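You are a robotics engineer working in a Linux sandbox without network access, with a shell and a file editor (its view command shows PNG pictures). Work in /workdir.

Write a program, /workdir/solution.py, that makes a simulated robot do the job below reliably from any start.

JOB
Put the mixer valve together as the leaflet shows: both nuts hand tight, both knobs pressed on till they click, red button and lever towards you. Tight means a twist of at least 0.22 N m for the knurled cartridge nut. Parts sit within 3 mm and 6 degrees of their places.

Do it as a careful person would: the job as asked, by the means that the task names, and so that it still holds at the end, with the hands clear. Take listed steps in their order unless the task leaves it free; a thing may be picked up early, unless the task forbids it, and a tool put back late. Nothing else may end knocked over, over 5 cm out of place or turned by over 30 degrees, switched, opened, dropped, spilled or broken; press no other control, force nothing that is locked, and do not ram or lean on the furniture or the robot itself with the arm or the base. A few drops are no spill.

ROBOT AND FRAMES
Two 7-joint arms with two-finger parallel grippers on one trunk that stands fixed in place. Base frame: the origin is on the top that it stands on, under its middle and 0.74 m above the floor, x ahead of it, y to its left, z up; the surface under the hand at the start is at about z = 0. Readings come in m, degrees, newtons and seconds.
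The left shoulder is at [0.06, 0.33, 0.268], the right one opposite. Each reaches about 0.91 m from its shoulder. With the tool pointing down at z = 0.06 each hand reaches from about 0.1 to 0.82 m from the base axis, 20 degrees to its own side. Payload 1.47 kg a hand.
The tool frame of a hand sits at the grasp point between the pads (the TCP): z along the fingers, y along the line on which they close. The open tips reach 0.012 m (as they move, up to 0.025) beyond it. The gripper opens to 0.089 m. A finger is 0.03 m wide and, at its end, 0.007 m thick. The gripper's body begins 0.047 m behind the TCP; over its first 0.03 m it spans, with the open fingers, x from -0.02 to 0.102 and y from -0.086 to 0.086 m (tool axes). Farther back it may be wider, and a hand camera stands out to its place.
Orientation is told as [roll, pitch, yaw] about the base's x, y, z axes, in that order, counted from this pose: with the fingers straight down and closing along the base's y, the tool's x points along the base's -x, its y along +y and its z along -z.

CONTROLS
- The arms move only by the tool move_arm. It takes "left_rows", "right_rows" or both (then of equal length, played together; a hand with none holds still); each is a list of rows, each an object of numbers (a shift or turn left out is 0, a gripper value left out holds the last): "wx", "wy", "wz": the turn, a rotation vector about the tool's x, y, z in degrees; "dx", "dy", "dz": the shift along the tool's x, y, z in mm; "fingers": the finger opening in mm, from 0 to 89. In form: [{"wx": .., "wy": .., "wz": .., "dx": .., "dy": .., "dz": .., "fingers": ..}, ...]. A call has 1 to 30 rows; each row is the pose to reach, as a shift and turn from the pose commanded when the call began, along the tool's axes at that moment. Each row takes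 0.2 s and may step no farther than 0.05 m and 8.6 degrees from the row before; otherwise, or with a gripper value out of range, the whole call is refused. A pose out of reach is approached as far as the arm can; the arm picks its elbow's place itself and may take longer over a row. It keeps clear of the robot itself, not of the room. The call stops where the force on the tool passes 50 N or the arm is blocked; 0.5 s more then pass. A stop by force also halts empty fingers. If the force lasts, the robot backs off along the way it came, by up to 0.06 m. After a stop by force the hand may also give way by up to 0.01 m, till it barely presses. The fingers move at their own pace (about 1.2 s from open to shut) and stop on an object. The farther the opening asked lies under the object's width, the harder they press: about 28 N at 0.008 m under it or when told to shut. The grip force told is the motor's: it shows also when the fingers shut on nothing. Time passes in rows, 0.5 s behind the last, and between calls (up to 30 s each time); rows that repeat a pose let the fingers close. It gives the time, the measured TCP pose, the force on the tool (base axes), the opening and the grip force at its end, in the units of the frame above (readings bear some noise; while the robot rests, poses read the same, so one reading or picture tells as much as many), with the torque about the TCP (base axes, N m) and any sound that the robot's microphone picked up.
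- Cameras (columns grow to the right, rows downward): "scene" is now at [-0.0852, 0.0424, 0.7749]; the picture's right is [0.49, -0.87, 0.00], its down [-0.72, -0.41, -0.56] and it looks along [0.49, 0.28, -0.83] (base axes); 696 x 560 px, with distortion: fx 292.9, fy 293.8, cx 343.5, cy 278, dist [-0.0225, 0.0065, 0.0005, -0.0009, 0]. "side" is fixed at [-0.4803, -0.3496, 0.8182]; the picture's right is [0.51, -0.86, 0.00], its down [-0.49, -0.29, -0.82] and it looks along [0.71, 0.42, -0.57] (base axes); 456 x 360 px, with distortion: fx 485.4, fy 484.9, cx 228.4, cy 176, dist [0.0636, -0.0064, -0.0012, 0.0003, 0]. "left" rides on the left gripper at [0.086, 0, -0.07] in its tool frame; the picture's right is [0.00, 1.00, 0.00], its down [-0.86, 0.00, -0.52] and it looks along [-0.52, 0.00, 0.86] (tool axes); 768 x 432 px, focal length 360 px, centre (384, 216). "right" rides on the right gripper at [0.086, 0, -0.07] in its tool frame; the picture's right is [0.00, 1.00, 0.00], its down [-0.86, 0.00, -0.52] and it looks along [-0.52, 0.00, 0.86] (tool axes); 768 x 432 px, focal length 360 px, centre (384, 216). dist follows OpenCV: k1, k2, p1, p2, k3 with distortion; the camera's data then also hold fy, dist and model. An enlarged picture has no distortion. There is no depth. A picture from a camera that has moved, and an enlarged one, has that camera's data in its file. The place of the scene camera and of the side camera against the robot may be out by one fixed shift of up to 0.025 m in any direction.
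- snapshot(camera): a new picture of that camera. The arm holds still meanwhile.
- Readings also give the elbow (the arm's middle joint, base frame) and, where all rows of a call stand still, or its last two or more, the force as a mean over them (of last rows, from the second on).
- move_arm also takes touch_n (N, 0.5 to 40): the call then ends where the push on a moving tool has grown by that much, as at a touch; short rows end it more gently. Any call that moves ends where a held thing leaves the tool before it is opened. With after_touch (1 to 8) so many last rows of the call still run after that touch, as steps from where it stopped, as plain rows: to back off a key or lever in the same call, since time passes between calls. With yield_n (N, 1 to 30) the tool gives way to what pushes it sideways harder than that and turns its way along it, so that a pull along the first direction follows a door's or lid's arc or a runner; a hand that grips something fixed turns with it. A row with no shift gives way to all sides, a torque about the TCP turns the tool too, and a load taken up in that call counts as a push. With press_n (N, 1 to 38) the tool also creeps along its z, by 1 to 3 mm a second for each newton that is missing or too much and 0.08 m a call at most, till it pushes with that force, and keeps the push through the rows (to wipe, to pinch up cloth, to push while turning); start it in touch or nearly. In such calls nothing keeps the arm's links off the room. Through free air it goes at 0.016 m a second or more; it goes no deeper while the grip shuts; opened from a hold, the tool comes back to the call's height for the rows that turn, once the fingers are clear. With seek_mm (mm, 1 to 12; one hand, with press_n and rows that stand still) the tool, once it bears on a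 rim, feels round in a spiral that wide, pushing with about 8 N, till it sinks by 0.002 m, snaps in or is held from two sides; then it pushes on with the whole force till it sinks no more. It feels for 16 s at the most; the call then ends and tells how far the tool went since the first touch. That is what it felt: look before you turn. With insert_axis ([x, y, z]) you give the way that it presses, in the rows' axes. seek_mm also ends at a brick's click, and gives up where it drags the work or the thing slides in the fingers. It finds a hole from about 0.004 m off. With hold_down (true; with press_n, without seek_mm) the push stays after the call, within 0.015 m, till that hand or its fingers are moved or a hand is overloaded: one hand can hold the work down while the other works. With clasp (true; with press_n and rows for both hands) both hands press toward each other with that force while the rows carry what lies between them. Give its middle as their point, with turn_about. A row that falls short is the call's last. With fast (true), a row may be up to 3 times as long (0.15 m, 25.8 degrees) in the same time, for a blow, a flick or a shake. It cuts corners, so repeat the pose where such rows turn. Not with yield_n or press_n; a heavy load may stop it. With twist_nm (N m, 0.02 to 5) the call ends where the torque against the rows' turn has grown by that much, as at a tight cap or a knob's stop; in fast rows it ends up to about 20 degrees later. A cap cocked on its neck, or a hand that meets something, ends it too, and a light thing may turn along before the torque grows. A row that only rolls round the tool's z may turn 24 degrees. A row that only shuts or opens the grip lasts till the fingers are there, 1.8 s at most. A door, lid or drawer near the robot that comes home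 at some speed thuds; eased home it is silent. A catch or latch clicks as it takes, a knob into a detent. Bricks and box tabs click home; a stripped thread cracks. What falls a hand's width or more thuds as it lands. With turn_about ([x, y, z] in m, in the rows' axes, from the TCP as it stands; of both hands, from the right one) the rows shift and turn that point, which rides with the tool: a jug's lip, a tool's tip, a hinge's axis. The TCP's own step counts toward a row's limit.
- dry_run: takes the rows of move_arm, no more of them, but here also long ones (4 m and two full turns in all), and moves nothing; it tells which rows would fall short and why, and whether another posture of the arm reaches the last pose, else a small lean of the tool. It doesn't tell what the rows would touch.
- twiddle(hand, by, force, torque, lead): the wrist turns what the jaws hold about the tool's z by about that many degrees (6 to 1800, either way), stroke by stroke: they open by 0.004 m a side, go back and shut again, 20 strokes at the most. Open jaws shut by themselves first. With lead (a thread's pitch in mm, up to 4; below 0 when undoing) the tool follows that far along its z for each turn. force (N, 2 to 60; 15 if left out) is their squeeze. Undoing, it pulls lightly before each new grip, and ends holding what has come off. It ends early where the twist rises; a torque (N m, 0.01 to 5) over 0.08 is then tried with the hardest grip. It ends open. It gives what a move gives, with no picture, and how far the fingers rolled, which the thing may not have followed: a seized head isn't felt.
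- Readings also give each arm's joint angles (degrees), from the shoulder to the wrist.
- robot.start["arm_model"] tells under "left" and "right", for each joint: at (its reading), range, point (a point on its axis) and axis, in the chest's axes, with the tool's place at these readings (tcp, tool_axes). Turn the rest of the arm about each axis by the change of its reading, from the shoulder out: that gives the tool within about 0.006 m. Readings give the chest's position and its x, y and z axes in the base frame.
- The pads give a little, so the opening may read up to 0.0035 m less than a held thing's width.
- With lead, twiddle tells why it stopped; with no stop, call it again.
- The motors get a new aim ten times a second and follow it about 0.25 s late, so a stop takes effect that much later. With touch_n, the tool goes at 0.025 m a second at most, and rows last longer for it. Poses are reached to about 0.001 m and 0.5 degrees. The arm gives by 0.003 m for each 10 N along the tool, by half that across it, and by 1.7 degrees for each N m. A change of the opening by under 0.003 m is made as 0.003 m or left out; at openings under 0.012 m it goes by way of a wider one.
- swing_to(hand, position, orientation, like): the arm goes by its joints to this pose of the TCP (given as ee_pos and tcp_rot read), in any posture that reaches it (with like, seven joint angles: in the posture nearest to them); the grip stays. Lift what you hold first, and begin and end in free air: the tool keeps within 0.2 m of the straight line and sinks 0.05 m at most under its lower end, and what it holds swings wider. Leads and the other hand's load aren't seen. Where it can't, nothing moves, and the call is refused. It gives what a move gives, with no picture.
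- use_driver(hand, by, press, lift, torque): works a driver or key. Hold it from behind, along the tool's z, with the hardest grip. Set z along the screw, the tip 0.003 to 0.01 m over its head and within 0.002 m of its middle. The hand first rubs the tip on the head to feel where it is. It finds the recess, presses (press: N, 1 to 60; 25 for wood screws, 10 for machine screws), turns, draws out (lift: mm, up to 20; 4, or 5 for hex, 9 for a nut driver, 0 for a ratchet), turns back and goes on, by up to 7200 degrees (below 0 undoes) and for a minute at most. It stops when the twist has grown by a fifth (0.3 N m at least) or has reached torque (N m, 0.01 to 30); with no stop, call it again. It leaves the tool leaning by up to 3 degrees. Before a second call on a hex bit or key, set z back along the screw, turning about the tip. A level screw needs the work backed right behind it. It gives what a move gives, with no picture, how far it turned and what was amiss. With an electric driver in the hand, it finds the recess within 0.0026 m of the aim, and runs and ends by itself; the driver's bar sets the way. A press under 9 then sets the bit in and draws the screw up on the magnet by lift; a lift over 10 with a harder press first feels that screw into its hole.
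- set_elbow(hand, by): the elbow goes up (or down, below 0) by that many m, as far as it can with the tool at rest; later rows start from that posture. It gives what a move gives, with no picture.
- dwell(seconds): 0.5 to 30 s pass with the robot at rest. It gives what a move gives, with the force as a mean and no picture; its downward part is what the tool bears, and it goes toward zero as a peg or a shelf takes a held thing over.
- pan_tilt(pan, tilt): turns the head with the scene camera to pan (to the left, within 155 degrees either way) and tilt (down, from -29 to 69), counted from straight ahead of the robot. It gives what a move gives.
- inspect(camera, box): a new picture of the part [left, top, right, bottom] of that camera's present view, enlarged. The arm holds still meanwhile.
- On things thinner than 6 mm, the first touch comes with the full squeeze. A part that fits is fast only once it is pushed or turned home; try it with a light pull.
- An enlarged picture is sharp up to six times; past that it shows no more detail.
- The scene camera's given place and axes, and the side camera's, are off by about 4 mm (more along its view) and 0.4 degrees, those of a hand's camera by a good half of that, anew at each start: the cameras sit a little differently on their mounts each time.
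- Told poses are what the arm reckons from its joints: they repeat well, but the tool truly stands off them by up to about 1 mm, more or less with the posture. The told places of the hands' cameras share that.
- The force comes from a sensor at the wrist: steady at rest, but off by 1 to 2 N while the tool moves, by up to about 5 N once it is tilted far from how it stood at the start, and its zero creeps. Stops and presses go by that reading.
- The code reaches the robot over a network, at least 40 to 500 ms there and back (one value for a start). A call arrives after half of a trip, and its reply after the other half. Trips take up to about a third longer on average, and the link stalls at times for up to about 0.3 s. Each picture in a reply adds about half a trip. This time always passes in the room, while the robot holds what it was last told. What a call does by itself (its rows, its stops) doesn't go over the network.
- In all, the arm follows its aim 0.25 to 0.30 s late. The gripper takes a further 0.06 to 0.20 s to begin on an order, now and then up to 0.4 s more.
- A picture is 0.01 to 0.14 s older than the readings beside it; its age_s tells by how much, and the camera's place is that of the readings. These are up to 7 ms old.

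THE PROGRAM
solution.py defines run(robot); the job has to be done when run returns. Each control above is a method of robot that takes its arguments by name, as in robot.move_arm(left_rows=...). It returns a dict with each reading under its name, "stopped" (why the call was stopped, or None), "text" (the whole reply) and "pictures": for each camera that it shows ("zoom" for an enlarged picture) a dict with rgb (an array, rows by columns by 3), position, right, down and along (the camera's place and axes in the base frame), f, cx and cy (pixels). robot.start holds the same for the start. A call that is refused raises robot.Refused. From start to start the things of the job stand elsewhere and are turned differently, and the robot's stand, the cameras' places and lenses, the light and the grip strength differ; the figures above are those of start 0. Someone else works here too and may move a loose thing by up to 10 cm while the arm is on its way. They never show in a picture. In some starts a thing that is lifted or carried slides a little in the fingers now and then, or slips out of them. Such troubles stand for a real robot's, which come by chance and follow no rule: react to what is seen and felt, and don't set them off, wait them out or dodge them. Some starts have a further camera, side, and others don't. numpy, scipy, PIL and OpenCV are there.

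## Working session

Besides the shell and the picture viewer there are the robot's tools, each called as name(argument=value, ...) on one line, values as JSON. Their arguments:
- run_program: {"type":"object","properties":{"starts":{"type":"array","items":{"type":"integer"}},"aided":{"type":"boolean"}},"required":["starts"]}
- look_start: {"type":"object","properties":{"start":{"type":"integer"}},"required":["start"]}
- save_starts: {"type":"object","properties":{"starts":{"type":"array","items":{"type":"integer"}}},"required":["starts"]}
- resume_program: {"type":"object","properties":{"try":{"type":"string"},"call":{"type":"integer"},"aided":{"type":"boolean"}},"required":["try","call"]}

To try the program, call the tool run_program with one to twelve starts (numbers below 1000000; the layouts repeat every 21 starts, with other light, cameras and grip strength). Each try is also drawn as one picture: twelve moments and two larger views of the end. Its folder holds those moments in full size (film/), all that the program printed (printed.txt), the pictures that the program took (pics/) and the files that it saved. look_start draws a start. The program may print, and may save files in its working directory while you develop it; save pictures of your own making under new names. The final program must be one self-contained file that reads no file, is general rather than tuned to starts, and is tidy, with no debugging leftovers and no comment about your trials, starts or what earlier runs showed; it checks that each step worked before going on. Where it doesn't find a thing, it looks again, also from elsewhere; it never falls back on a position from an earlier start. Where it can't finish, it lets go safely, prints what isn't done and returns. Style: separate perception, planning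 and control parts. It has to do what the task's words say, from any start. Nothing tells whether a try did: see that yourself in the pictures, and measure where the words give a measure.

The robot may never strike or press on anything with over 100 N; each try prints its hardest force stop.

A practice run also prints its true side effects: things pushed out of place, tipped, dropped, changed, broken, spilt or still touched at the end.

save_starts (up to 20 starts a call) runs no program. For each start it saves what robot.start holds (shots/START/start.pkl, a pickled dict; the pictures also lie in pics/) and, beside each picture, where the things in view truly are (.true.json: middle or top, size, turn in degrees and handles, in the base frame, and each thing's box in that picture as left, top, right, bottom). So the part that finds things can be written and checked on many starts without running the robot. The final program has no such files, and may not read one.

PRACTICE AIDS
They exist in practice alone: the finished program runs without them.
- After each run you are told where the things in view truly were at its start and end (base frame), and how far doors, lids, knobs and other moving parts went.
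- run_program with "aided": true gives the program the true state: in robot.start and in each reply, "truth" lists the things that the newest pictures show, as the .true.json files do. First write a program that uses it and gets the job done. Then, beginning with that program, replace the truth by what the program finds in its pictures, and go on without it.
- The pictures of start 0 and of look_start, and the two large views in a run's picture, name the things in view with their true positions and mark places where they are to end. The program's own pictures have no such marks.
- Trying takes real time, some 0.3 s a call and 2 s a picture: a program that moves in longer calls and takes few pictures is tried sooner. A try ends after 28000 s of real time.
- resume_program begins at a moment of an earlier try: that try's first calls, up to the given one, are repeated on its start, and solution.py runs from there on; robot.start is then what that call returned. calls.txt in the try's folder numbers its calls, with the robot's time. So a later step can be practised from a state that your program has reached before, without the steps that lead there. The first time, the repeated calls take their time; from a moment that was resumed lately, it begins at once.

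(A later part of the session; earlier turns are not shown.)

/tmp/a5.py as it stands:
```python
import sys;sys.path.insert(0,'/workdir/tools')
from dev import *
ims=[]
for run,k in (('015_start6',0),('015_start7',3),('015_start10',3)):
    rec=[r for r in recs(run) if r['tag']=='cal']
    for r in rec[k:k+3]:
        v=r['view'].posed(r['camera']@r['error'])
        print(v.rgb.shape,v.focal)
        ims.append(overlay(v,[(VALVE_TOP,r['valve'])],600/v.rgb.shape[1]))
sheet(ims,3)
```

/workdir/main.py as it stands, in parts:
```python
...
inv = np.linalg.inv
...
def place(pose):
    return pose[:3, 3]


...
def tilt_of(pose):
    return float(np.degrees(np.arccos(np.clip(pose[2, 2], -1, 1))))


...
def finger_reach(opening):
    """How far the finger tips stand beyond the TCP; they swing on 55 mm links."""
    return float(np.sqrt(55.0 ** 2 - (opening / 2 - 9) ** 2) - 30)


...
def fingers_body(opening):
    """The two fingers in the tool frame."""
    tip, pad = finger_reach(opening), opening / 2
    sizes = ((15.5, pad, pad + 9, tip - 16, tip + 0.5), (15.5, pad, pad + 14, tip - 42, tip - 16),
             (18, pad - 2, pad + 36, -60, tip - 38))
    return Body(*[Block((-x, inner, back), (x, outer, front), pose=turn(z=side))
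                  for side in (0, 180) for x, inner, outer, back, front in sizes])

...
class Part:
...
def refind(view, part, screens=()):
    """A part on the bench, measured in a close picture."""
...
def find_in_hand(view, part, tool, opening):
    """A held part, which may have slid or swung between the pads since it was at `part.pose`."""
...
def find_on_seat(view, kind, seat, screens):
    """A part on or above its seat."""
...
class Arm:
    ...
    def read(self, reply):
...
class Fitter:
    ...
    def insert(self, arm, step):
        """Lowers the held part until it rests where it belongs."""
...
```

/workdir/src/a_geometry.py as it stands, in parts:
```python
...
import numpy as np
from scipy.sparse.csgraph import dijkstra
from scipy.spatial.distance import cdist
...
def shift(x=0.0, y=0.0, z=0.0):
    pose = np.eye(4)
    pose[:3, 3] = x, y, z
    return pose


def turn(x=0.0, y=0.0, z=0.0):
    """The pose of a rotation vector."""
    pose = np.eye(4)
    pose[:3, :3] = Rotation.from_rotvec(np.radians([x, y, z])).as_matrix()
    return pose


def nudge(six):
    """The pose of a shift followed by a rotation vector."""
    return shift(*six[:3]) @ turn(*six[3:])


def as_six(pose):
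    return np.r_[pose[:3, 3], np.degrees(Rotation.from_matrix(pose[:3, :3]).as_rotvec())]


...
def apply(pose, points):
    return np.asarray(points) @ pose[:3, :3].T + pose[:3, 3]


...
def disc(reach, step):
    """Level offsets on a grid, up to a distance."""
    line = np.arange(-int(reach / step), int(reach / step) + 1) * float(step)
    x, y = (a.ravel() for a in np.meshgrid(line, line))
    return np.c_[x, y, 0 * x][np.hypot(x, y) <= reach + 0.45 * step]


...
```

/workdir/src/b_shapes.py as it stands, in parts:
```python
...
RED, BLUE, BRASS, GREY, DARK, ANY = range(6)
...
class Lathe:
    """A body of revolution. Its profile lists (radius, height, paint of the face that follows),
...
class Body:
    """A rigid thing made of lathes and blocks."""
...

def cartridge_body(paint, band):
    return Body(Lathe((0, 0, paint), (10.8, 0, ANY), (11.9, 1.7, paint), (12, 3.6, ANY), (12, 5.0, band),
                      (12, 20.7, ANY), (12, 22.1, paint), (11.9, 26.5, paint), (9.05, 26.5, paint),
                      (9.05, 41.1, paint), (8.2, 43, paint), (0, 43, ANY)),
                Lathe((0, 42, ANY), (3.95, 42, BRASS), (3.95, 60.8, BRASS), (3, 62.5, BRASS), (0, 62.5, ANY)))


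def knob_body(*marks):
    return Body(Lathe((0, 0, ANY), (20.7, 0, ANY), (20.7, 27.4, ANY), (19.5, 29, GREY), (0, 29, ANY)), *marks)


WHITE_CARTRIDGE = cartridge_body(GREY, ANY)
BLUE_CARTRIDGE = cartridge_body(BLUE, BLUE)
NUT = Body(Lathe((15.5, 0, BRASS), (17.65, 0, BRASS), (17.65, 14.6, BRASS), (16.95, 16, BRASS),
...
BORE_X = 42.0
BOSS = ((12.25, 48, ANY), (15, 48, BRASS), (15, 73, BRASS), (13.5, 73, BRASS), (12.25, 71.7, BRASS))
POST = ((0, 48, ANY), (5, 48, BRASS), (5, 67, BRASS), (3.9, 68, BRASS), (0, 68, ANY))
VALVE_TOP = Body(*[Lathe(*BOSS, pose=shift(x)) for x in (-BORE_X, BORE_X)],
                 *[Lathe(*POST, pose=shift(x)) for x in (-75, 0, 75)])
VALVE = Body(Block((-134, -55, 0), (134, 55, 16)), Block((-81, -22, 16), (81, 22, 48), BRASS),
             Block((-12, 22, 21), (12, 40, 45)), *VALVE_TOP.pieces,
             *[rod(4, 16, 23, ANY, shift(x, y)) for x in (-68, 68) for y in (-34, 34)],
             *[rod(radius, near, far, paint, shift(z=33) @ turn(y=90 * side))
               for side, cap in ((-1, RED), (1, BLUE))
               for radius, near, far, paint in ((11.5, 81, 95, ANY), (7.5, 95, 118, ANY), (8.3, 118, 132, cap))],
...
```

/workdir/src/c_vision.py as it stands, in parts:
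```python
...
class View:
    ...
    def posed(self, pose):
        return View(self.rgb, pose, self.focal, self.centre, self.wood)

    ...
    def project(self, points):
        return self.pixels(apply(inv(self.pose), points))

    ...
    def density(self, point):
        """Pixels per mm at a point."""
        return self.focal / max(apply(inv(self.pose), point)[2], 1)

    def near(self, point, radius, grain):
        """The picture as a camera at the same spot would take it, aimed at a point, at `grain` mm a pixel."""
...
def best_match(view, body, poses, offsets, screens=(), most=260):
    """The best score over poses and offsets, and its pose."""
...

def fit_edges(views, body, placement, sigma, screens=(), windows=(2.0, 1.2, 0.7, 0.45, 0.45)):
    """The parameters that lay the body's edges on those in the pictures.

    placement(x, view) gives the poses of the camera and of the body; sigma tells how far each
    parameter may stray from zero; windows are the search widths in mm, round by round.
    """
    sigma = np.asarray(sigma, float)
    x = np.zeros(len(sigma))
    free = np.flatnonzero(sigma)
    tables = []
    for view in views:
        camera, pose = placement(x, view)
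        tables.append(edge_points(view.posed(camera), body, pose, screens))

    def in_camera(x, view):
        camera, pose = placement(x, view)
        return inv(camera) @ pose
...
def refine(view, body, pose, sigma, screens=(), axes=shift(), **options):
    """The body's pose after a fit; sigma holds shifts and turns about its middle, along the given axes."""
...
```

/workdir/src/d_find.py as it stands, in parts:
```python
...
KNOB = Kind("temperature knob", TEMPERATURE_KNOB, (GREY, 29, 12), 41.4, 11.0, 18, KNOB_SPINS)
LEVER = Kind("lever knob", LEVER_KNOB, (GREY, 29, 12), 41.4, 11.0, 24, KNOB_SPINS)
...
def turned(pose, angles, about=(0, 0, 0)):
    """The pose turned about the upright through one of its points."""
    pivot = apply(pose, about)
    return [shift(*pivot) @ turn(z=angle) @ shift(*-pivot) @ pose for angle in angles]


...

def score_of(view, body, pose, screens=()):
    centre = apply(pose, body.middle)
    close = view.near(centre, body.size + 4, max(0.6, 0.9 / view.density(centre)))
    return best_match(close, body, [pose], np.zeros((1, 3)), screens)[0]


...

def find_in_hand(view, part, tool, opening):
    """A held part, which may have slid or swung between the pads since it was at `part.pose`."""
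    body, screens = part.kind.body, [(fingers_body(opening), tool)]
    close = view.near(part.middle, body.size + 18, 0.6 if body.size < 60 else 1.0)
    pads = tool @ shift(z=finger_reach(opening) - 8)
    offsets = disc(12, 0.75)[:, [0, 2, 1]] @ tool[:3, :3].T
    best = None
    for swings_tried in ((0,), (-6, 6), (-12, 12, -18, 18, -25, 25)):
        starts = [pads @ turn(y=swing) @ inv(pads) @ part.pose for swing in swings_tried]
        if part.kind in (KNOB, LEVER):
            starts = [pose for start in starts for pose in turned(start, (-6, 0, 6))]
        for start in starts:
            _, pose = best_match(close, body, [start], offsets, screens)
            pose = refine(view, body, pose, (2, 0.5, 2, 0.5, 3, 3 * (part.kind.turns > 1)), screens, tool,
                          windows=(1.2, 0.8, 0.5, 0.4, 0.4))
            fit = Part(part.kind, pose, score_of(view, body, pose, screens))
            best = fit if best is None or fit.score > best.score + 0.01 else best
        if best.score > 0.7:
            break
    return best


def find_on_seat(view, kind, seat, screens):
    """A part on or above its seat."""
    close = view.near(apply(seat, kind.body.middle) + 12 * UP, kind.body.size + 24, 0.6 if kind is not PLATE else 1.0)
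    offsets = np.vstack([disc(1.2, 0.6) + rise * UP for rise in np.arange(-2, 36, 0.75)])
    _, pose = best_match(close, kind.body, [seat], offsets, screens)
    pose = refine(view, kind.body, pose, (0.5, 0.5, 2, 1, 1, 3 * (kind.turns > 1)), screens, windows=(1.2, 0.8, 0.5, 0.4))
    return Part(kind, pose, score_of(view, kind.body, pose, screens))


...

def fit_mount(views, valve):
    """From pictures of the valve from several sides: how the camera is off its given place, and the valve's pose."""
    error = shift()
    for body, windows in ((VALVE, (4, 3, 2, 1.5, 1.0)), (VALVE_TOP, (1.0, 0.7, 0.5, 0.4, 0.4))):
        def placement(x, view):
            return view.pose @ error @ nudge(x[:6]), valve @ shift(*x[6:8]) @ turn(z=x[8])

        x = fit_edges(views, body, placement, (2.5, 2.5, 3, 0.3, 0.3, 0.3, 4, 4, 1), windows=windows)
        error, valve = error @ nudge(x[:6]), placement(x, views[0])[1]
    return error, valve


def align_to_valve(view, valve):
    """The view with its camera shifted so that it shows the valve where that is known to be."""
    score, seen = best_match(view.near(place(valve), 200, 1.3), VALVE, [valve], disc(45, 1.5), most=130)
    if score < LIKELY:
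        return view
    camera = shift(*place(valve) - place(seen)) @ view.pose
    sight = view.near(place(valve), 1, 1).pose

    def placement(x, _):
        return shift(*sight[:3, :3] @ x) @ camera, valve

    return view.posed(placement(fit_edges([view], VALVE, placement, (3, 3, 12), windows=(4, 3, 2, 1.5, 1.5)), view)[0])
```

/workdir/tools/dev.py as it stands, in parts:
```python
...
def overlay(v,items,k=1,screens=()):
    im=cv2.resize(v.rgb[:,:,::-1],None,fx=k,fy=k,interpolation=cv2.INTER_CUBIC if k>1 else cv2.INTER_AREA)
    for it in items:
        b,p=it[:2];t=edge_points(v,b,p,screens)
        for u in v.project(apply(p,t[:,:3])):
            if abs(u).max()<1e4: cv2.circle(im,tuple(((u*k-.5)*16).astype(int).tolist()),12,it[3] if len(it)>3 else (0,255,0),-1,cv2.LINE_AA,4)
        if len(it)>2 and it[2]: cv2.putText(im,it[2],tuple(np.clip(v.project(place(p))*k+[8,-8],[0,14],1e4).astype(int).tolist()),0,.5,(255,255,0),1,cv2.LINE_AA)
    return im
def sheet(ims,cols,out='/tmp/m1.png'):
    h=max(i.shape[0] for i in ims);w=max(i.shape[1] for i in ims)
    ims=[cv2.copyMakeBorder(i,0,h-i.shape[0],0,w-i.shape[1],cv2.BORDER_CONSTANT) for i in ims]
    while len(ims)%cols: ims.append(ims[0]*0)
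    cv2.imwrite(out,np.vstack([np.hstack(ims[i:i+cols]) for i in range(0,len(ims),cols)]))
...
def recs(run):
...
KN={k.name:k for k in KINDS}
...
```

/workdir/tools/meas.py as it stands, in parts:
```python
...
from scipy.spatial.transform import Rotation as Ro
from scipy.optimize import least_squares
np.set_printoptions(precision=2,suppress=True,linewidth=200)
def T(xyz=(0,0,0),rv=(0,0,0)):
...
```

```bash
cd /workdir; cp -r src /tmp/src_bak_015; python3 - <<'E'
import re
p='src/c_vision.py';s=open(p).read()
s=s.replace('''def fit_edges(views, body, placement, sigma, screens=(), windows=(2.0, 1.2, 0.7, 0.45, 0.45)):''','''def fit_edges(views, body, placement, sigma, screens=(), windows=(2.0, 1.2, 0.7, 0.45, 0.45), start=0.0):''')
s=s.replace('''    x = np.zeros(len(sigma))
    free''','''    x = np.zeros(len(sigma)) + start
    free''')
open(p,'w').write(s)
p='src/d_find.py';s=open(p).read()
a=s.index('def fit_mount');b=s.index('def align_to_valve')
s=s[:a]+'''def find_bores(view, valve):
    """Where the mouths of the two bores show in a close picture."""
    close = view.near(apply(valve, [0, 0, 60]), 100, 0.6)
    _, pose = best_match(close, VALVE_TOP, turned(valve, range(-2, 3)), disc(13, 0.7), [(VALVE_BASE, valve)])
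    pose = refine(view, VALVE_TOP, pose, (1, 1, 3, 0, 0, 1), windows=(1.2, 0.9, 0.7, 0.5))
    return view.project(apply(pose, MOUTHS))


def fit_mount(views, valve):
    """From pictures of the valve from several sides: how the camera is off its given place, and the valve's pose."""
    sigma = np.array([2.5, 2.5, 3, 0.3, 0.3, 0.3, 4, 4, 1])
    bores = [find_bores(view, valve) for view in views]

    def placement(x, view):
        return view.pose @ nudge(x[:6]), valve @ shift(*x[6:8]) @ turn(z=x[8])

    def misses(x):
        rows = [x / sigma]
        for view, pixels in zip(views, bores):
            camera, pose = placement(x, view)
            mouths = apply(pose, MOUTHS)
            rows.append((view.posed(camera).project(mouths) - pixels).ravel() / view.density(mouths[0]) / 0.3)
        return np.concatenate(rows)

    x = least_squares(misses, np.zeros(9)).x
    x = fit_edges(views, VALVE_TOP, placement, sigma, windows=(0.9, 0.7, 0.5, 0.4, 0.4), start=x)
    return nudge(x[:6]), placement(x, views[0])[1]


'''+s[b:]
s=s.replace(', disc(13, 0.7), [(VALVE_BASE, valve)])',', disc(13, 0.7))')
open(p,'w').write(s)
p='src/b_shapes.py';s=open(p).read()
s=s.replace('''BOSS = (''','''MOUTHS = np.array([[-BORE_X, 0, 73], [BORE_X, 0, 73]])
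BOSS = (''')
open(p,'w').write(s)
p='src/a_geometry.py';s=open(p).read()
s=s.replace('from scipy.sparse.csgraph','from scipy.optimize import least_squares\nfrom scipy.sparse.csgraph')
open(p,'w').write(s)
E
cat > /tmp/c1.py <<'E'
import sys;sys.path.insert(0,'/workdir/tools')
from dev import *
import re
for n in range(1,13):
    run='015_start%d'%n
    rec=[r for r in recs(run) if r['tag']=='cal']
    cl=[np.array(eval(m)) for m in re.findall(r'valve closely \S+ (\[[^\]]*\])',open('/workdir/runs/'+run+'/log.txt').read())]
    for k in range(0,len(rec),3):
        vs=[r['view'] for r in rec[k:k+3]];t=time.time()
        v0=nudge(cl[k//3])
        e,V=fit_mount(vs,v0)
        print(n,rec[k]['hand'][0],as_six(e),as_six(V)[[0,1,5]],np.array([score_of(v.posed(v.pose@e),VALVE_TOP,V) for v in vs]),'old',as_six(rec[k]['valve'])[[0,1,5]],np.array([score_of(v.posed(v.pose@rec[k]['error']),VALVE_TOP,rec[k]['valve']) for v in vs]),'%.1f'%(time.time()-t))
E
python3 /tmp/c1.py
```

```text
1 l [ 0.94 -0.19 -1.09  0.03  0.29 -0.2 ] [ 353.7  -169.97  -45.01] [0.75 0.76 0.55] old [ 353.69 -169.98  -44.95] [0.74 0.76 0.56] 0.5
1 r [-1.85  2.23 -2.26  0.28  0.07  0.08] [ 352.87 -169.81  -44.84] [0.76 0.7  0.71] old [ 352.95 -169.91  -44.99] [0.75 0.7  0.74] 0.5
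2 l [ 2.91 -0.87  1.34  0.21 -0.04  0.14] [ 395.9   141.12 -134.87] [0.61 0.69 0.55] old [ 394.95  140.5  -134.66] [0.59 0.63 0.49] 0.5
2 r [-3.38 -0.49 -0.28 -0.04  0.16  0.17] [ 396.03  141.2  -135.08] [0.76 0.73 0.64] old [ 396.03  141.2  -135.1 ] [0.76 0.73 0.64] 0.5
3 l [-1.08  0.54 -2.33  0.08  0.26 -0.42] [ 395.71  141.   -134.59] [0.68 0.72 0.55] old [ 395.71  141.   -134.5 ] [0.68 0.72 0.55] 0.4
3 r [-0.43  1.42  0.61 -0.01  0.09  0.06] [ 395.94  141.34 -135.1 ] [0.74 0.7  0.59] old [ 395.94  141.33 -135.12] [0.74 0.68 0.59] 0.5
4 l [0.67 1.33 1.28 0.32 0.07 0.28] [ 360.12  106.09 -135.33] [0.53 0.58 0.66] old [ 360.15  106.13 -135.42] [0.53 0.57 0.65] 0.5
4 r [ 0.97 -1.54  1.27  0.04  0.14  0.13] [ 360.93  105.71 -135.5 ] [0.74 0.7  0.59] old [ 360.93  105.71 -135.5 ] [0.74 0.7  0.59] 0.5
5 l [-1.83 -0.56 -0.66  0.17  0.17 -0.  ] [ 253.95   70.69 -135.11] [0.64 0.61 0.64] old [ 253.96   70.67 -135.11] [0.64 0.61 0.64] 0.5
5 r [-0.57 -0.28 -1.12 -0.04 -0.01  0.09] [ 254.17   70.54 -135.35] [0.76 0.77 0.41] old [ 254.17   70.53 -135.37] [0.76 0.77 0.41] 0.5
6 l [ 1.46  4.66  0.59 -0.12  0.22 -0.03] [ 396.9   141.78 -134.51] [0.62 0.67 0.57] old [ 395.11  136.2  -134.6 ] [0.62 0.26 0.26] 0.5
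6 l [ 2.3   4.05  0.4  -0.29 -0.19  0.31] [ 397.1   141.64 -135.05] [0.57 0.65 0.58] old [ 396.97  147.31 -134.74] [0.55 0.11 0.27] 0.5
6 l [ 2.25  4.32  0.31 -0.25 -0.12  0.16] [ 397.04  141.72 -134.87] [0.56 0.67 0.58] old [ 395.61  136.46 -135.03] [0.59 0.24 0.22] 0.5
7 l [ 0.5   1.19 -0.39  0.49  0.23 -0.33] [ 395.04  141.33 -134.95] [0.68 0.71 0.55] old [ 395.06  141.32 -134.91] [0.67 0.72 0.53] 0.5
7 r [-3.86 -1.31 -0.12  0.01 -0.03  0.3 ] [ 395.65  141.26 -135.45] [0.76 0.75 0.66] old [ 397.37  142.34 -135.14] [0.76 0.53 0.41] 0.5
8 l [-0.23  0.69 -0.13  0.12  0.13 -0.  ] [ 395.91  141.21 -134.93] [0.66 0.7  0.59] old [ 395.91  141.21 -134.93] [0.66 0.7  0.59] 0.5
8 r [-0.41  0.43  0.35  0.16  0.41 -0.29] [ 395.97  141.15 -134.82] [0.74 0.77 0.59] old [ 395.96  141.11 -134.77] [0.75 0.7  0.6 ] 0.5
9 l [ 0.    0.19 -5.38  0.13 -0.15 -0.05] [ 394.98  141.7  -135.1 ] [0.78 0.73 0.5 ] old [ 394.97  141.7  -135.12] [0.81 0.73 0.49] 0.4
9 r [ 0.81  2.41  1.65 -0.07  0.1   0.12] [ 395.9   141.44 -135.18] [0.78 0.74 0.6 ] old [ 395.9   141.46 -135.16] [0.77 0.73 0.61] 0.5
10 l [ 0.16 -1.61  1.66  0.18 -0.09  0.41] [ 396.04  141.74 -135.42] [0.56 0.7  0.66] old [ 396.07  141.75 -135.52] [0.56 0.7  0.66] 0.5
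10 r [-2.92  0.14 -5.44  0.36  0.06 -0.01] [ 395.99  141.39 -134.89] [0.8  0.82 0.64] old [ 397.97  142.05 -135.26] [0.8  0.52 0.43] 0.4
11 l [ 0.68  1.56 -3.53 -0.02  0.15 -0.03] [379.76 179.79 -90.07] [0.69 0.72 0.59] old [379.77 179.77 -90.07] [0.67 0.72 0.6 ] 0.4
11 r [-0.54  1.42 -4.49  0.54  0.31 -0.43] [379.97 179.92 -89.54] [0.66 0.77 0.74] old [379.97 179.92 -89.48] [0.66 0.77 0.74] 0.5
12 l [-1.91  0.44  0.88  0.04  0.34 -0.36] [ 396.1   141.51 -134.27] [0.64 0.67 0.62] old [ 396.1   141.5  -134.18] [0.63 0.67 0.62] 0.4
12 r [1.35 0.77 0.57 0.11 0.42 0.11] [ 396.56  140.99 -135.15] [0.75 0.69 0.6 ] old [ 396.55  140.96 -135.14] [0.74 0.69 0.61] 0.4
```

```bash
cd /workdir; sed -i "s/(('015_start6',0),('015_start7',3),('015_start10',3))/(('015_start5',0),('015_start5',3),('015_start12',0))/" /tmp/a5.py; python3 /tmp/a5.py
```

```text
(432, 768, 3) 396.8
(432, 768, 3) 1218.1
(432, 768, 3) 407.8
(432, 768, 3) 571.8
(432, 768, 3) 460.1
(432, 768, 3) 1502.7
(432, 768, 3) 428.0
(432, 768, 3) 984.4
(432, 768, 3) 396.7
```

View /tmp/m1.png

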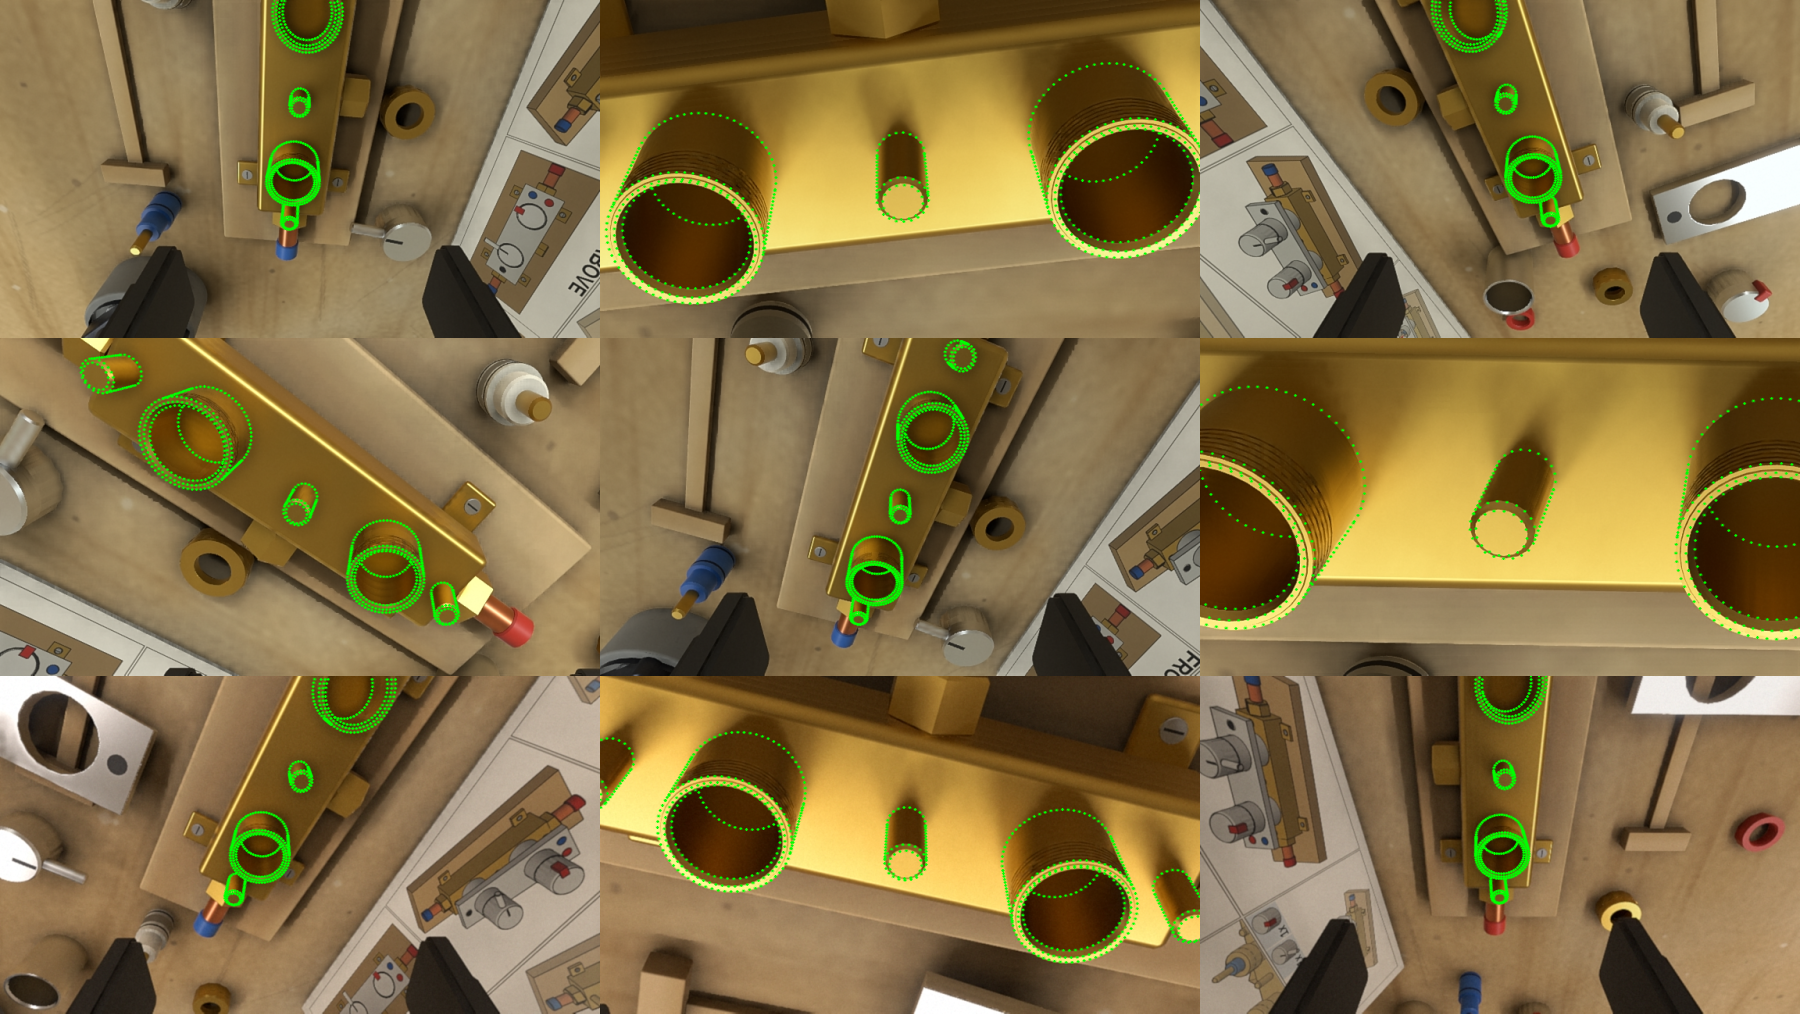

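```bash
cd /workdir; cat > /tmp/w1.py <<'E'
import sys;sys.path.insert(0,'/workdir/tools')
from dev import *
ims=[]
for n in (12,3,4):
    for r in recs('015_start%d'%n):
        if r['view'] and r.get('kind')=='white cartridge' and r['tag'] in('refind','hand','seat'):
            b=KN[r['kind']].body
            v=r['view'].near(apply(r['pose'],b.middle),b.size-2,(b.size-2)/200)
            ims.append(overlay(v,[(b,r['pose'],r['tag'])] if n==12 else [],1))
sheet(ims,3)
E
python3 /tmp/w1.py
```

```text
(no output)
```

View /tmp/m1.png

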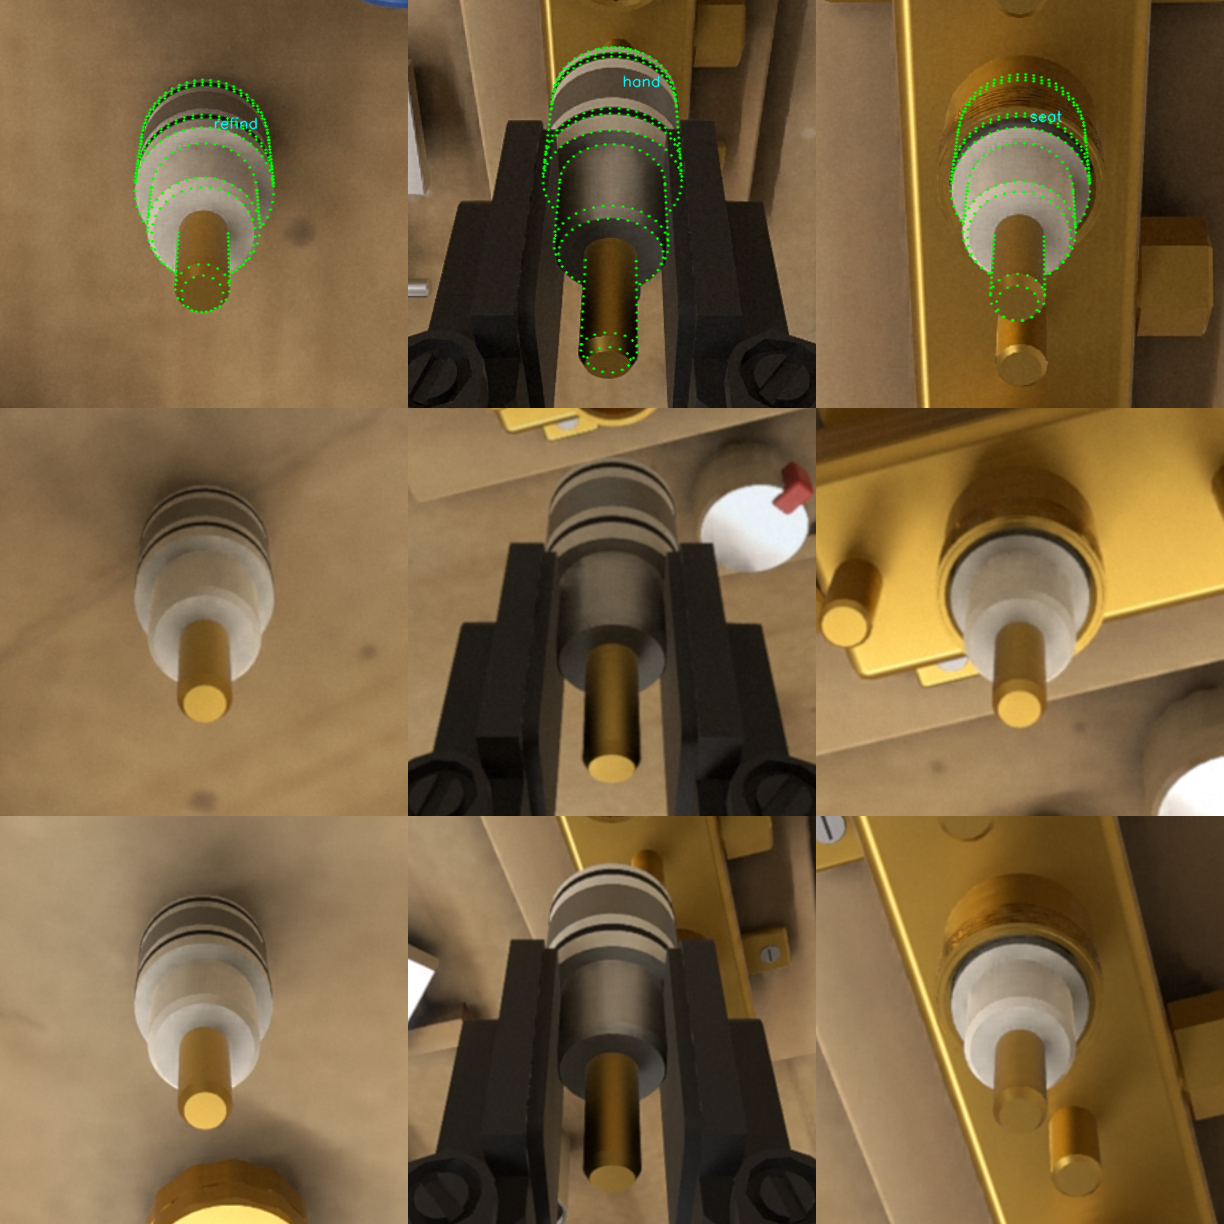

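```bash
cd /workdir; python3 - <<'E'
p='src/b_shapes.py';s=open(p).read()
a=s.index('def cartridge_body');b=s.index('def knob_body')
s=s[:a]+'''def cartridge_body(paint, *band):
    return Body(Lathe((0, 0, paint), (10.8, 0, ANY), (11.9, 1.7, paint), (12, 3.6, ANY), (12, 5.0, paint), *band,
                      (12, 20.7, ANY), (12, 22.1, paint), (11.9, 26.5, paint), (9.05, 26.5, paint),
                      (9.05, 41.1, paint), (8.2, 43, paint), (0, 43, ANY)),
                Lathe((0, 42, ANY), (3.95, 42, BRASS), (3.95, 60.8, BRASS), (3, 62.5, BRASS), (0, 62.5, ANY)))


'''+s[b:]
s=s.replace('cartridge_body(GREY, ANY)','cartridge_body(GREY, (12, 8.0, ANY), (12, 17.5, ANY))').replace('cartridge_body(BLUE, BLUE)','cartridge_body(BLUE)')
open(p,'w').write(s)
E
python3 tools/prof.py white 015_start{1,3,4,5,8,9,11,12}
```

```text
[10.8  0. ] -> [10.58  0.64] n 53 found 1.00 strength 0.744 rms 0.04
[11.9  1.7] -> [12.01  3.05] n 760 found 1.00 strength 0.444 rms 0.13
[12.   3.6] -> [12.03  3.09] n 812 found 0.99 strength 0.430 rms 0.13
[12.  5.] -> [11.87  4.57] n 810 found 0.99 strength 0.457 rms 0.14
[12.  8.] -> [11.94  7.94] n 1044 found 0.97 strength 0.201 rms 0.14
[12.  17.5] -> [11.69 16.66] n 829 found 0.98 strength 0.265 rms 0.14
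[12.  20.7] -> [11.92 20.08] n 759 found 0.97 strength 0.546 rms 0.13
[12.  22.1] -> [11.77 21.59] n 847 found 0.96 strength 0.511 rms 0.11
[11.9 26.5] -> [11.91 26.27] n 1323 found 0.97 strength 0.330 rms 0.08
[ 9.05 26.5 ] -> [ 8.94 25.91] n 1670 found 0.88 strength 0.071 rms 0.15
[ 9.05 41.1 ] -> [ 9.06 40.96] n 1346 found 0.87 strength 0.097 rms 0.11
[ 8.2 43. ] -> [ 8.03 42.42] n 1322 found 0.87 strength 0.104 rms 0.13
[ 3.95 42.  ] -> [ 3.94 42.  ] n 1144 found 1.00 strength 0.335 rms 0.11
[ 3.95 60.8 ] -> [ 3.99 60.68] n 693 found 0.91 strength 0.167 rms 0.13
[ 3.  62.5] -> [ 3.04 62.45] n 594 found 0.97 strength 0.295 rms 0.11
[[-0.   -0.22  0.05 -0.01  0.2  -0.01  0.16  0.   -0.32  0.01 -0.94 -0.13  0.14  0.04 -0.27 -0.08 -0.   -0.46  0.48  0.09 -0.32  0.14]
 [ 0.03 -0.27 -0.2  -0.05  0.11  0.36 -0.01  0.29 -0.29 -0.04  0.78  0.29  0.05 -0.02  0.27 -0.28 -0.04  0.86 -0.29  0.05  0.2  -0.53]
 [ 0.08  0.03  0.4   0.01 -0.5   0.14 -0.06  0.01  0.32 -0.08 -0.13 -0.13 -0.04  0.03 -0.11  0.18  0.05  0.39  0.18 -0.06 -0.12 -0.18]]
```

```bash
cd /workdir; python3 - <<'E'
p='src/b_shapes.py';s=open(p).read()
a=s.index('def cartridge_body');b=s.index('def knob_body')
s=s[:a]+'''def cartridge_body(paint, *band):
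    return Body(Lathe((0, 0, paint), (10.9, 0, ANY), (12, 3.2, ANY), (12, 4.8, paint), *band,
                      (12, 20.4, ANY), (12, 21.9, paint), (11.9, 26.4, paint), (9, 26.4, paint),
                      (9, 41, paint), (8.1, 42.6, paint), (0, 42.6, ANY)),
                Lathe((0, 42, ANY), (3.95, 42, BRASS), (3.95, 60.8, BRASS), (3, 62.5, BRASS), (0, 62.5, ANY)))


'''+s[b:]
s=s.replace('(12, 17.5, ANY)','(12, 17.0, ANY)')
open(p,'w').write(s)
E
cat > /tmp/w2.py <<'E'
import sys;sys.path.insert(0,'/workdir/tools')
from dev import *
for name in sys.argv[1:]:
  for n in range(1,13):
    out=[];mounted=[]
    for r in recs('015_start%d'%n):
        if r['tag']=='cal': V=r['valve']
        if r['tag']=='observe': mounted=[(KN[a].body,b) for a,b in r['mounted']]
        if r['view'] and r.get('kind')==name:
            k=KN[name]
            if r['tag']=='refind':
                f=refind(r['view'],Part(k,r['start']));out.append('R %.2f z%.1f'%(f.score,f.pose[2,3]))
            if r['tag']=='hand':
                f=find_in_hand(r['view'],Part(k,r['start']),r['tool'],r['opening']);d=inv(r['tool'])
                out.append('H %.2f %s t%.1f'%(f.score,(place(d@f.pose)-place(d@r['start'])).round(1),tilt_of(inv(r['start'])@f.pose)))
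            if r['tag']=='seat':
                f=find_on_seat(r['view'],k,r['start'],[(VALVE,V)]+mounted);out.append('S %.2f %s'%(f.score,as_six(inv(r['start'])@f.pose)[:5].round(1)))
    print(name,n,' | '.join(out))
E
python3 /tmp/w2.py 'white cartridge' 'blue cartridge'
```

```text
white cartridge 1 R 0.76 z0.3 | H 0.76 [-0.2 -0.4  0.6] t0.3 | S 0.78 [-0.1 -0.2  1.  -0.   0.1]
white cartridge 2 R 0.77 z-0.7 | H 0.70 [-0.7 -0.1  0.4] t0.5 | S 0.79 [-0.1 -0.1 -0.6  0.1 -0.2]
white cartridge 3 R 0.71 z-0.1 | H 0.75 [-0.4 -0.2  1.3] t0.3 | S 0.78 [-0.1 -0.2  0.5 -0.2 -0.1]
white cartridge 4 R 0.73 z-0.5 | H 0.72 [-0.2 -0.1  0.4] t0.6 | S 0.77 [-0.   0.1  1.   0.   0.1]
white cartridge 5 R 0.64 z-0.5 | H 0.73 [-1.3  0.1 -0.1] t0.2 | S 0.82 [-0.1 -0.5 -0.5 -0.1 -0. ]
white cartridge 6 
white cartridge 7 R 0.74 z-0.2 | H 0.64 [-5.2  0.6  7.4] t4.2 | H 0.71 [ 1.3  0.5 -0.8] t1.4 | H 0.71 [ 3.4  1.  -3.9] t0.6 | S 0.71 [ 1.2  1.7  4.9  0.5 -0.1]
white cartridge 8 
white cartridge 9 R 0.79 z-0.6 | R 0.77 z-0.0 | H 0.68 [-0.6  0.1  0.6] t0.5 | S 0.77 [ 0.4  0.3  0.2  0.1 -0.2]
white cartridge 10 R 0.79 z-1.0 | H 0.73 [ 0.5  0.9 -0.4] t0.3 | H 0.75 [-0.3  0.2  0.3] t0.2 | H 0.72 [ 3.3  0.1 -0.9] t5.2 | H 0.70 [0.9 0.3 3.6] t8.0 | H 0.66 [ 0.4  0.2 -0.8] t0.6 | R 0.82 z-0.8 | H 0.71 [ 0.3  0.7 -1. ] t0.6 | H 0.72 [-0.7  0.3  0.4] t0.4 | S 0.82 [ 2.9  0.4  2.1  0.3 -0.6]
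white cartridge 11 R 0.76 z0.2 | H 0.72 [-1.1 -0.1  0.1] t0.3 | S 0.84 [ 0.3  0.2 -0.7  0.1 -0.4]
white cartridge 12 R 0.82 z-0.6 | H 0.68 [-2.1 -0.2  3.7] t1.8 | S 0.80 [ 0.4  0.6  0.   0.2 -0.3]
blue cartridge 1 R 0.75 z-0.5 | H 0.82 [-0.8 -0.2 -0.2] t0.1 | S 0.74 [ 0.6 -0.5  0.3 -0.2  0. ]
blue cartridge 2 R 0.74 z0.7 | H 0.73 [ 0.1 -0.3 -1.3] t0.5 | S 0.74 [-0.8  0.6  0.4  0.5 -0.2]
blue cartridge 3 R 0.75 z-0.2 | H 0.80 [-0.1  0.5 -0.4] t0.2 | S 0.73 [ 0.4 -0.9  1.5 -0.   0.2]
blue cartridge 4 R 0.78 z0.2 | H 0.74 [-1.  -0.2  1.1] t0.9 | S 0.77 [ 0.1  0.2 -1.1  0.4 -0. ]
blue cartridge 5 R 0.80 z-0.5 | H 0.77 [-0.4  0.3  0.5] t0.3 | S 0.70 [-0.2  0.8  1.   0.4 -0.3]
blue cartridge 6 
blue cartridge 7 
blue cartridge 8 
blue cartridge 9 R 0.76 z-0.5 | H 0.73 [-0.2  0.1 -0.4] t0.3 | S 0.77 [-0.5  0.1 -1.4  0.2  0. ]
blue cartridge 10 
blue cartridge 11 R 0.71 z-0.2 | H 0.78 [-0.1  0.1 -0.3] t0.2 | S 0.71 [ 0.4 -0.1  1.3  0.   0.2]
blue cartridge 12 R 0.68 z-0.9 | H 0.77 [-0.3  0.4  0. ] t0.4 | S 0.77 [-0.2 -0.8 -0.2 -0.1 -0. ]
```

```bash
cd /workdir; cat > /tmp/w3.py <<'E'
import sys;sys.path.insert(0,'/workdir/tools')
from dev import *
ims=[]
for n in (12,3,7):
    for r in recs('015_start%d'%n):
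        if r['view'] and r.get('kind')=='white cartridge' and r['tag']=='hand':
            k=KN[r['kind']];body=k.body;tool=r['tool'];view=r['view'];screens=[(fingers_body(r['opening']),tool)];d=inv(tool)
            f=find_in_hand(view,Part(k,r['start']),tool,r['opening'])
            g=refine(view, body, r['start'], (2, 0.5, 2, 0.5, 3, 0), screens, tool,windows=(1.2, 0.8, 0.5, 0.4, 0.4))
            for p in (r['start'],g,f.pose):
                print(n,round(score_of(view,body,p,screens),2),(place(d@p)-place(d@r['start'])).round(1),round(tilt_of(inv(r['start'])@p),1))
                v=view.near(apply(p,body.middle),body.size-2,(body.size-2)/200)
                ims.append(overlay(v,[(body,p)],1,screens))
            break
sheet(ims,3)
E
python3 /tmp/w3.py
```

```text
12 0.68 [0. 0. 0.] 0.0
12 0.68 [-0.1  0.  -0.4] 0.6
12 0.68 [-2.1 -0.2  3.7] 1.8
3 0.71 [0. 0. 0.] 0.0
3 0.74 [-0.4 -0.2  1.1] 0.3
3 0.75 [-0.4 -0.2  1.3] 0.3
7 0.52 [0. 0. 0.] 0.0
7 0.58 [-1.9  0.7  1. ] 1.2
7 0.64 [-5.2  0.6  7.4] 4.2
```

View /tmp/m1.png

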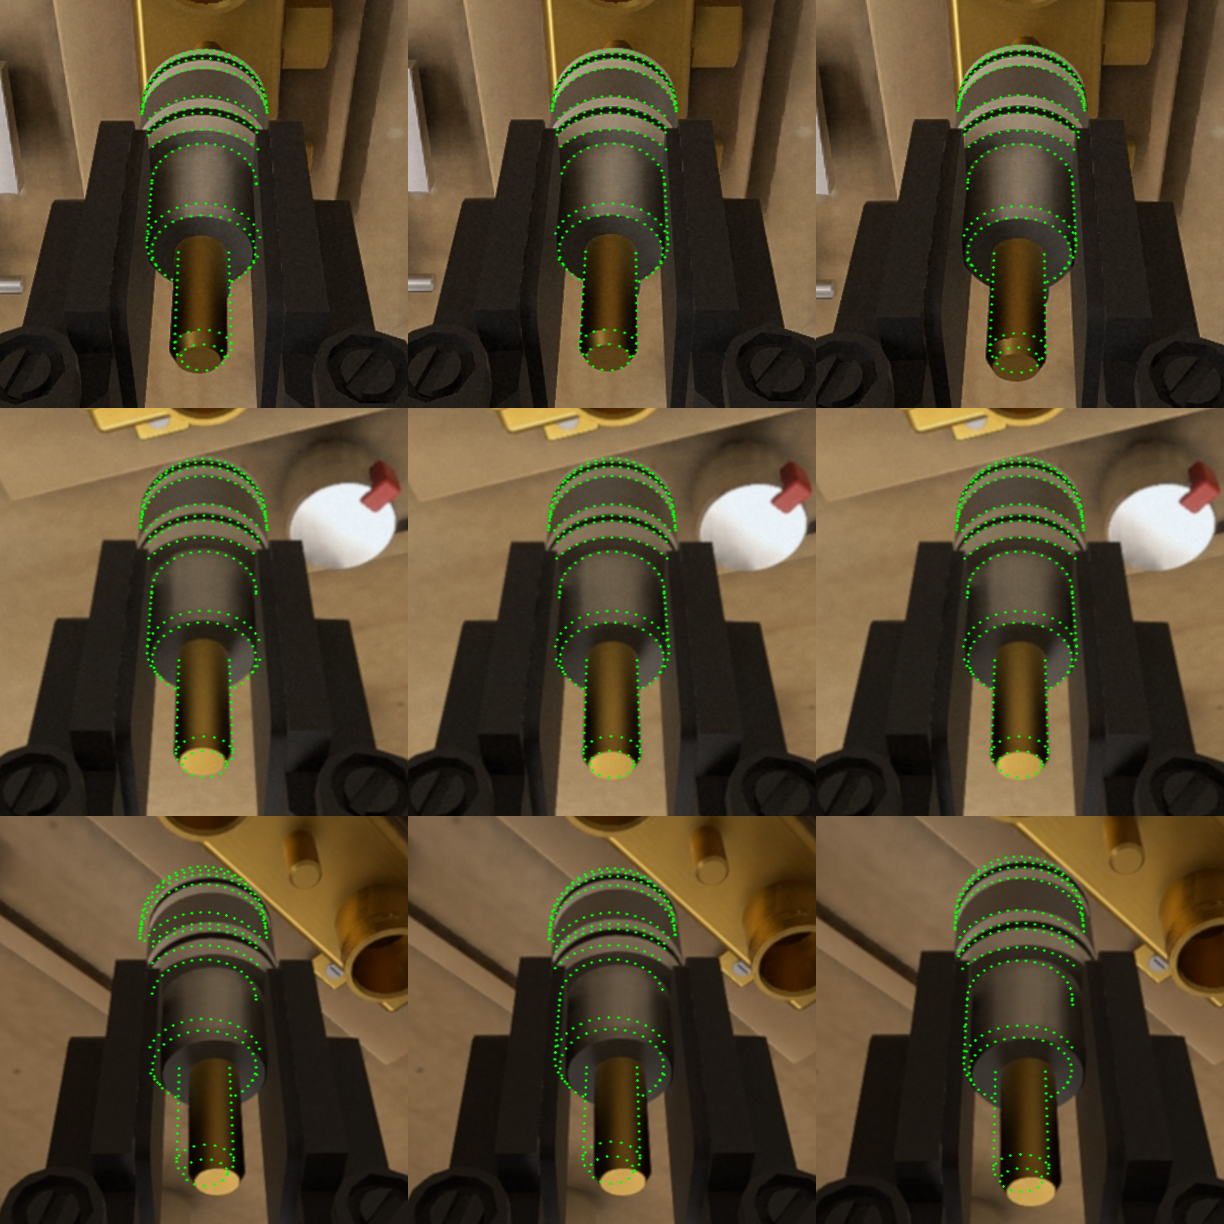

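```bash
cd /workdir; python3 - <<'E'
p='src/d_find.py';s=open(p).read()
s=s.replace('''def score_of(view, body, pose, screens=()):
    centre = apply(pose, body.middle)
    close = view.near(centre, body.size + 4, max(0.6, 0.9 / view.density(centre)))
    return best_match(close, body, [pose], np.zeros((1, 3)), screens)[0]''','''def score_of(view, body, pose, screens=(), grain=0.6):
    centre = apply(pose, body.middle)
    close = view.near(centre, body.size + 4, max(grain, 0.9 / view.density(centre)))
    return best_match(close, body, [pose], np.zeros((1, 3)), screens)[0]''')
a=s.index('def find_in_hand');b=s.index('def find_on_seat')
s=s[:a]+'''def find_in_hand(view, part, tool, opening):
    """A held part, which may have slid or swung between the pads since it was at `part.pose`."""
    body, screens = part.kind.body, [(fingers_body(opening), tool)]
    close = view.near(part.middle, body.size + 18, 0.6 if body.size < 60 else 1.0)
    pads = tool @ shift(z=finger_reach(opening) - 8)
    offsets = disc(12, 0.75)[:, [0, 2, 1]] @ tool[:3, :3].T

    def fitted(start):
        pose = refine(view, body, start, (2, 0.5, 2, 0.5, 3, 3 * (part.kind.turns > 1)), screens, tool,
                      windows=(1.2, 0.8, 0.5, 0.4, 0.4))
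        return Part(part.kind, pose, score_of(view, body, pose, screens, 0.25))

    best = fitted(part.pose)
    for swings_tried in ((0,), (-6, 6), (-12, 12, -18, 18, -25, 25)):
        starts = [pads @ turn(y=swing) @ inv(pads) @ part.pose for swing in swings_tried]
        if part.kind in (KNOB, LEVER):
            starts = [pose for start in starts for pose in turned(start, (-6, 0, 6))]
        for start in starts:
            fit = fitted(best_match(close, body, [start], offsets, screens)[1])
            best = fit if fit.score > best.score + 0.03 else best
        if best.score > 0.62:
            break
    return best


'''+s[b:]
open(p,'w').write(s)
E
cat > /tmp/w4.py <<'E'
import sys;sys.path.insert(0,'/workdir/tools')
from dev import *
out={}
for n in (1,2,3,4,5,9,11,12):
    for r in recs('015_start%d'%n):
        if r['view'] and r['tag']=='hand':
            k=KN[r['kind']]
            f=find_in_hand(r['view'],Part(k,r['start']),r['tool'],r['opening']);d=inv(r['tool'])
            out.setdefault(k.name,[]).append('%d: %.2f %s t%.1f'%(n,f.score,(place(d@f.pose)-place(d@r['start'])).round(1),tilt_of(inv(r['start'])@f.pose)))
for k,v in out.items(): print(k,' | '.join(v))
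E
python3 /tmp/w4.py
```

```text
white cartridge 1: 0.81 [-0.2 -0.4  0.6] t0.3 | 2: 0.71 [-0.5 -0.  -0.1] t0.4 | 3: 0.78 [-0.4 -0.2  1.1] t0.3 | 4: 0.77 [-0.2 -0.1  0.4] t0.6 | 5: 0.77 [-1.4  0.1 -0. ] t0.1 | 9: 0.71 [-0.6  0.1  0.5] t0.4 | 11: 0.73 [-1.  -0.1 -0.1] t0.3 | 12: 0.74 [-0.1  0.  -0.4] t0.6
blue cartridge 1: 0.85 [-0.8 -0.2 -0.3] t0.1 | 2: 0.76 [ 0.1 -0.2 -1.3] t0.5 | 3: 0.82 [-0.1  0.5 -0.3] t0.3 | 4: 0.78 [-0.9 -0.3  0.9] t0.8 | 5: 0.79 [-0.4  0.3  0.5] t0.2 | 9: 0.75 [-0.3  0.1 -0.2] t0.4 | 11: 0.80 [-0.   0.1 -0.4] t0.2 | 12: 0.79 [-0.2  0.4 -0.1] t0.3
cartridge nut 1: 0.84 [-0.2 -0.1 -0.2] t0.0 | 1: 0.86 [-1.  -0.3 -0.2] t0.1 | 2: 0.86 [-0.3 -0.4 -0.2] t0.5 | 2: 0.88 [1.4 0.1 1.7] t0.4 | 2: 0.88 [-0.1 -0.4 -0.4] t0.3 | 3: 0.84 [-0.6 -0.1  0.3] t0.9 | 3: 0.77 [-0.1  0.4  0.2] t0.3 | 5: 0.85 [-0.7  0.1  0.1] t0.4 | 11: 0.88 [-0.6  0.1  0.2] t0.6 | 11: 0.86 [-1.   0.  -0.3] t0.5 | 12: 0.78 [-0.6  0.6  0.2] t0.8 | 12: 0.80 [0.3 0.5 0.2] t0.3
stop ring 1: 0.88 [-0.5 -0.4 -0.9] t0.2 | 2: 0.92 [-0.3 -0.3  0.6] t0.4 | 3: 0.89 [-0.5  0.4  0.5] t0.3 | 11: 0.90 [ 0.1 -0.5  0.1] t0.4 | 12: 0.93 [-0.3 -0.2  0.9] t0.5
sleeve 1: 0.61 [-0.3 -0.1  0.1] t0.1 | 1: 0.61 [-1.1 -0.3 -0.4] t0.2 | 2: 0.67 [ 0.3 -0.2  0.9] t0.1 | 3: 0.52 [-0.1  0.2  0.2] t0.1 | 3: 0.54 [-0.5  0.3  0.4] t0.1 | 11: 0.47 [ 0.7 -0.3  0.2] t0.3 | 11: 0.65 [-0.3 -0.3  0.2] t0.3 | 11: 0.62 [-0.5 -0.3  0.3] t0.4 | 12: 0.60 [-0.1  0.5  0.5] t0.1 | 12: 0.54 [ 0.5 -0.1  0. ] t0.4
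face plate 3: 0.70 [-0.1 -0.2  1.9] t1.1 | 11: 0.76 [-1.  -0.4  1.6] t0.8 | 12: 0.62 [-0.3 -0.2 -0.2] t0.1
temperature knob 3: 0.73 [-0.1 -0.2  0.1] t0.8 | 12: 0.79 [-0.2  0.6 -0.2] t0.7
lever knob 12: 0.84 [-1.  -0.2 -0.2] t0.8
```

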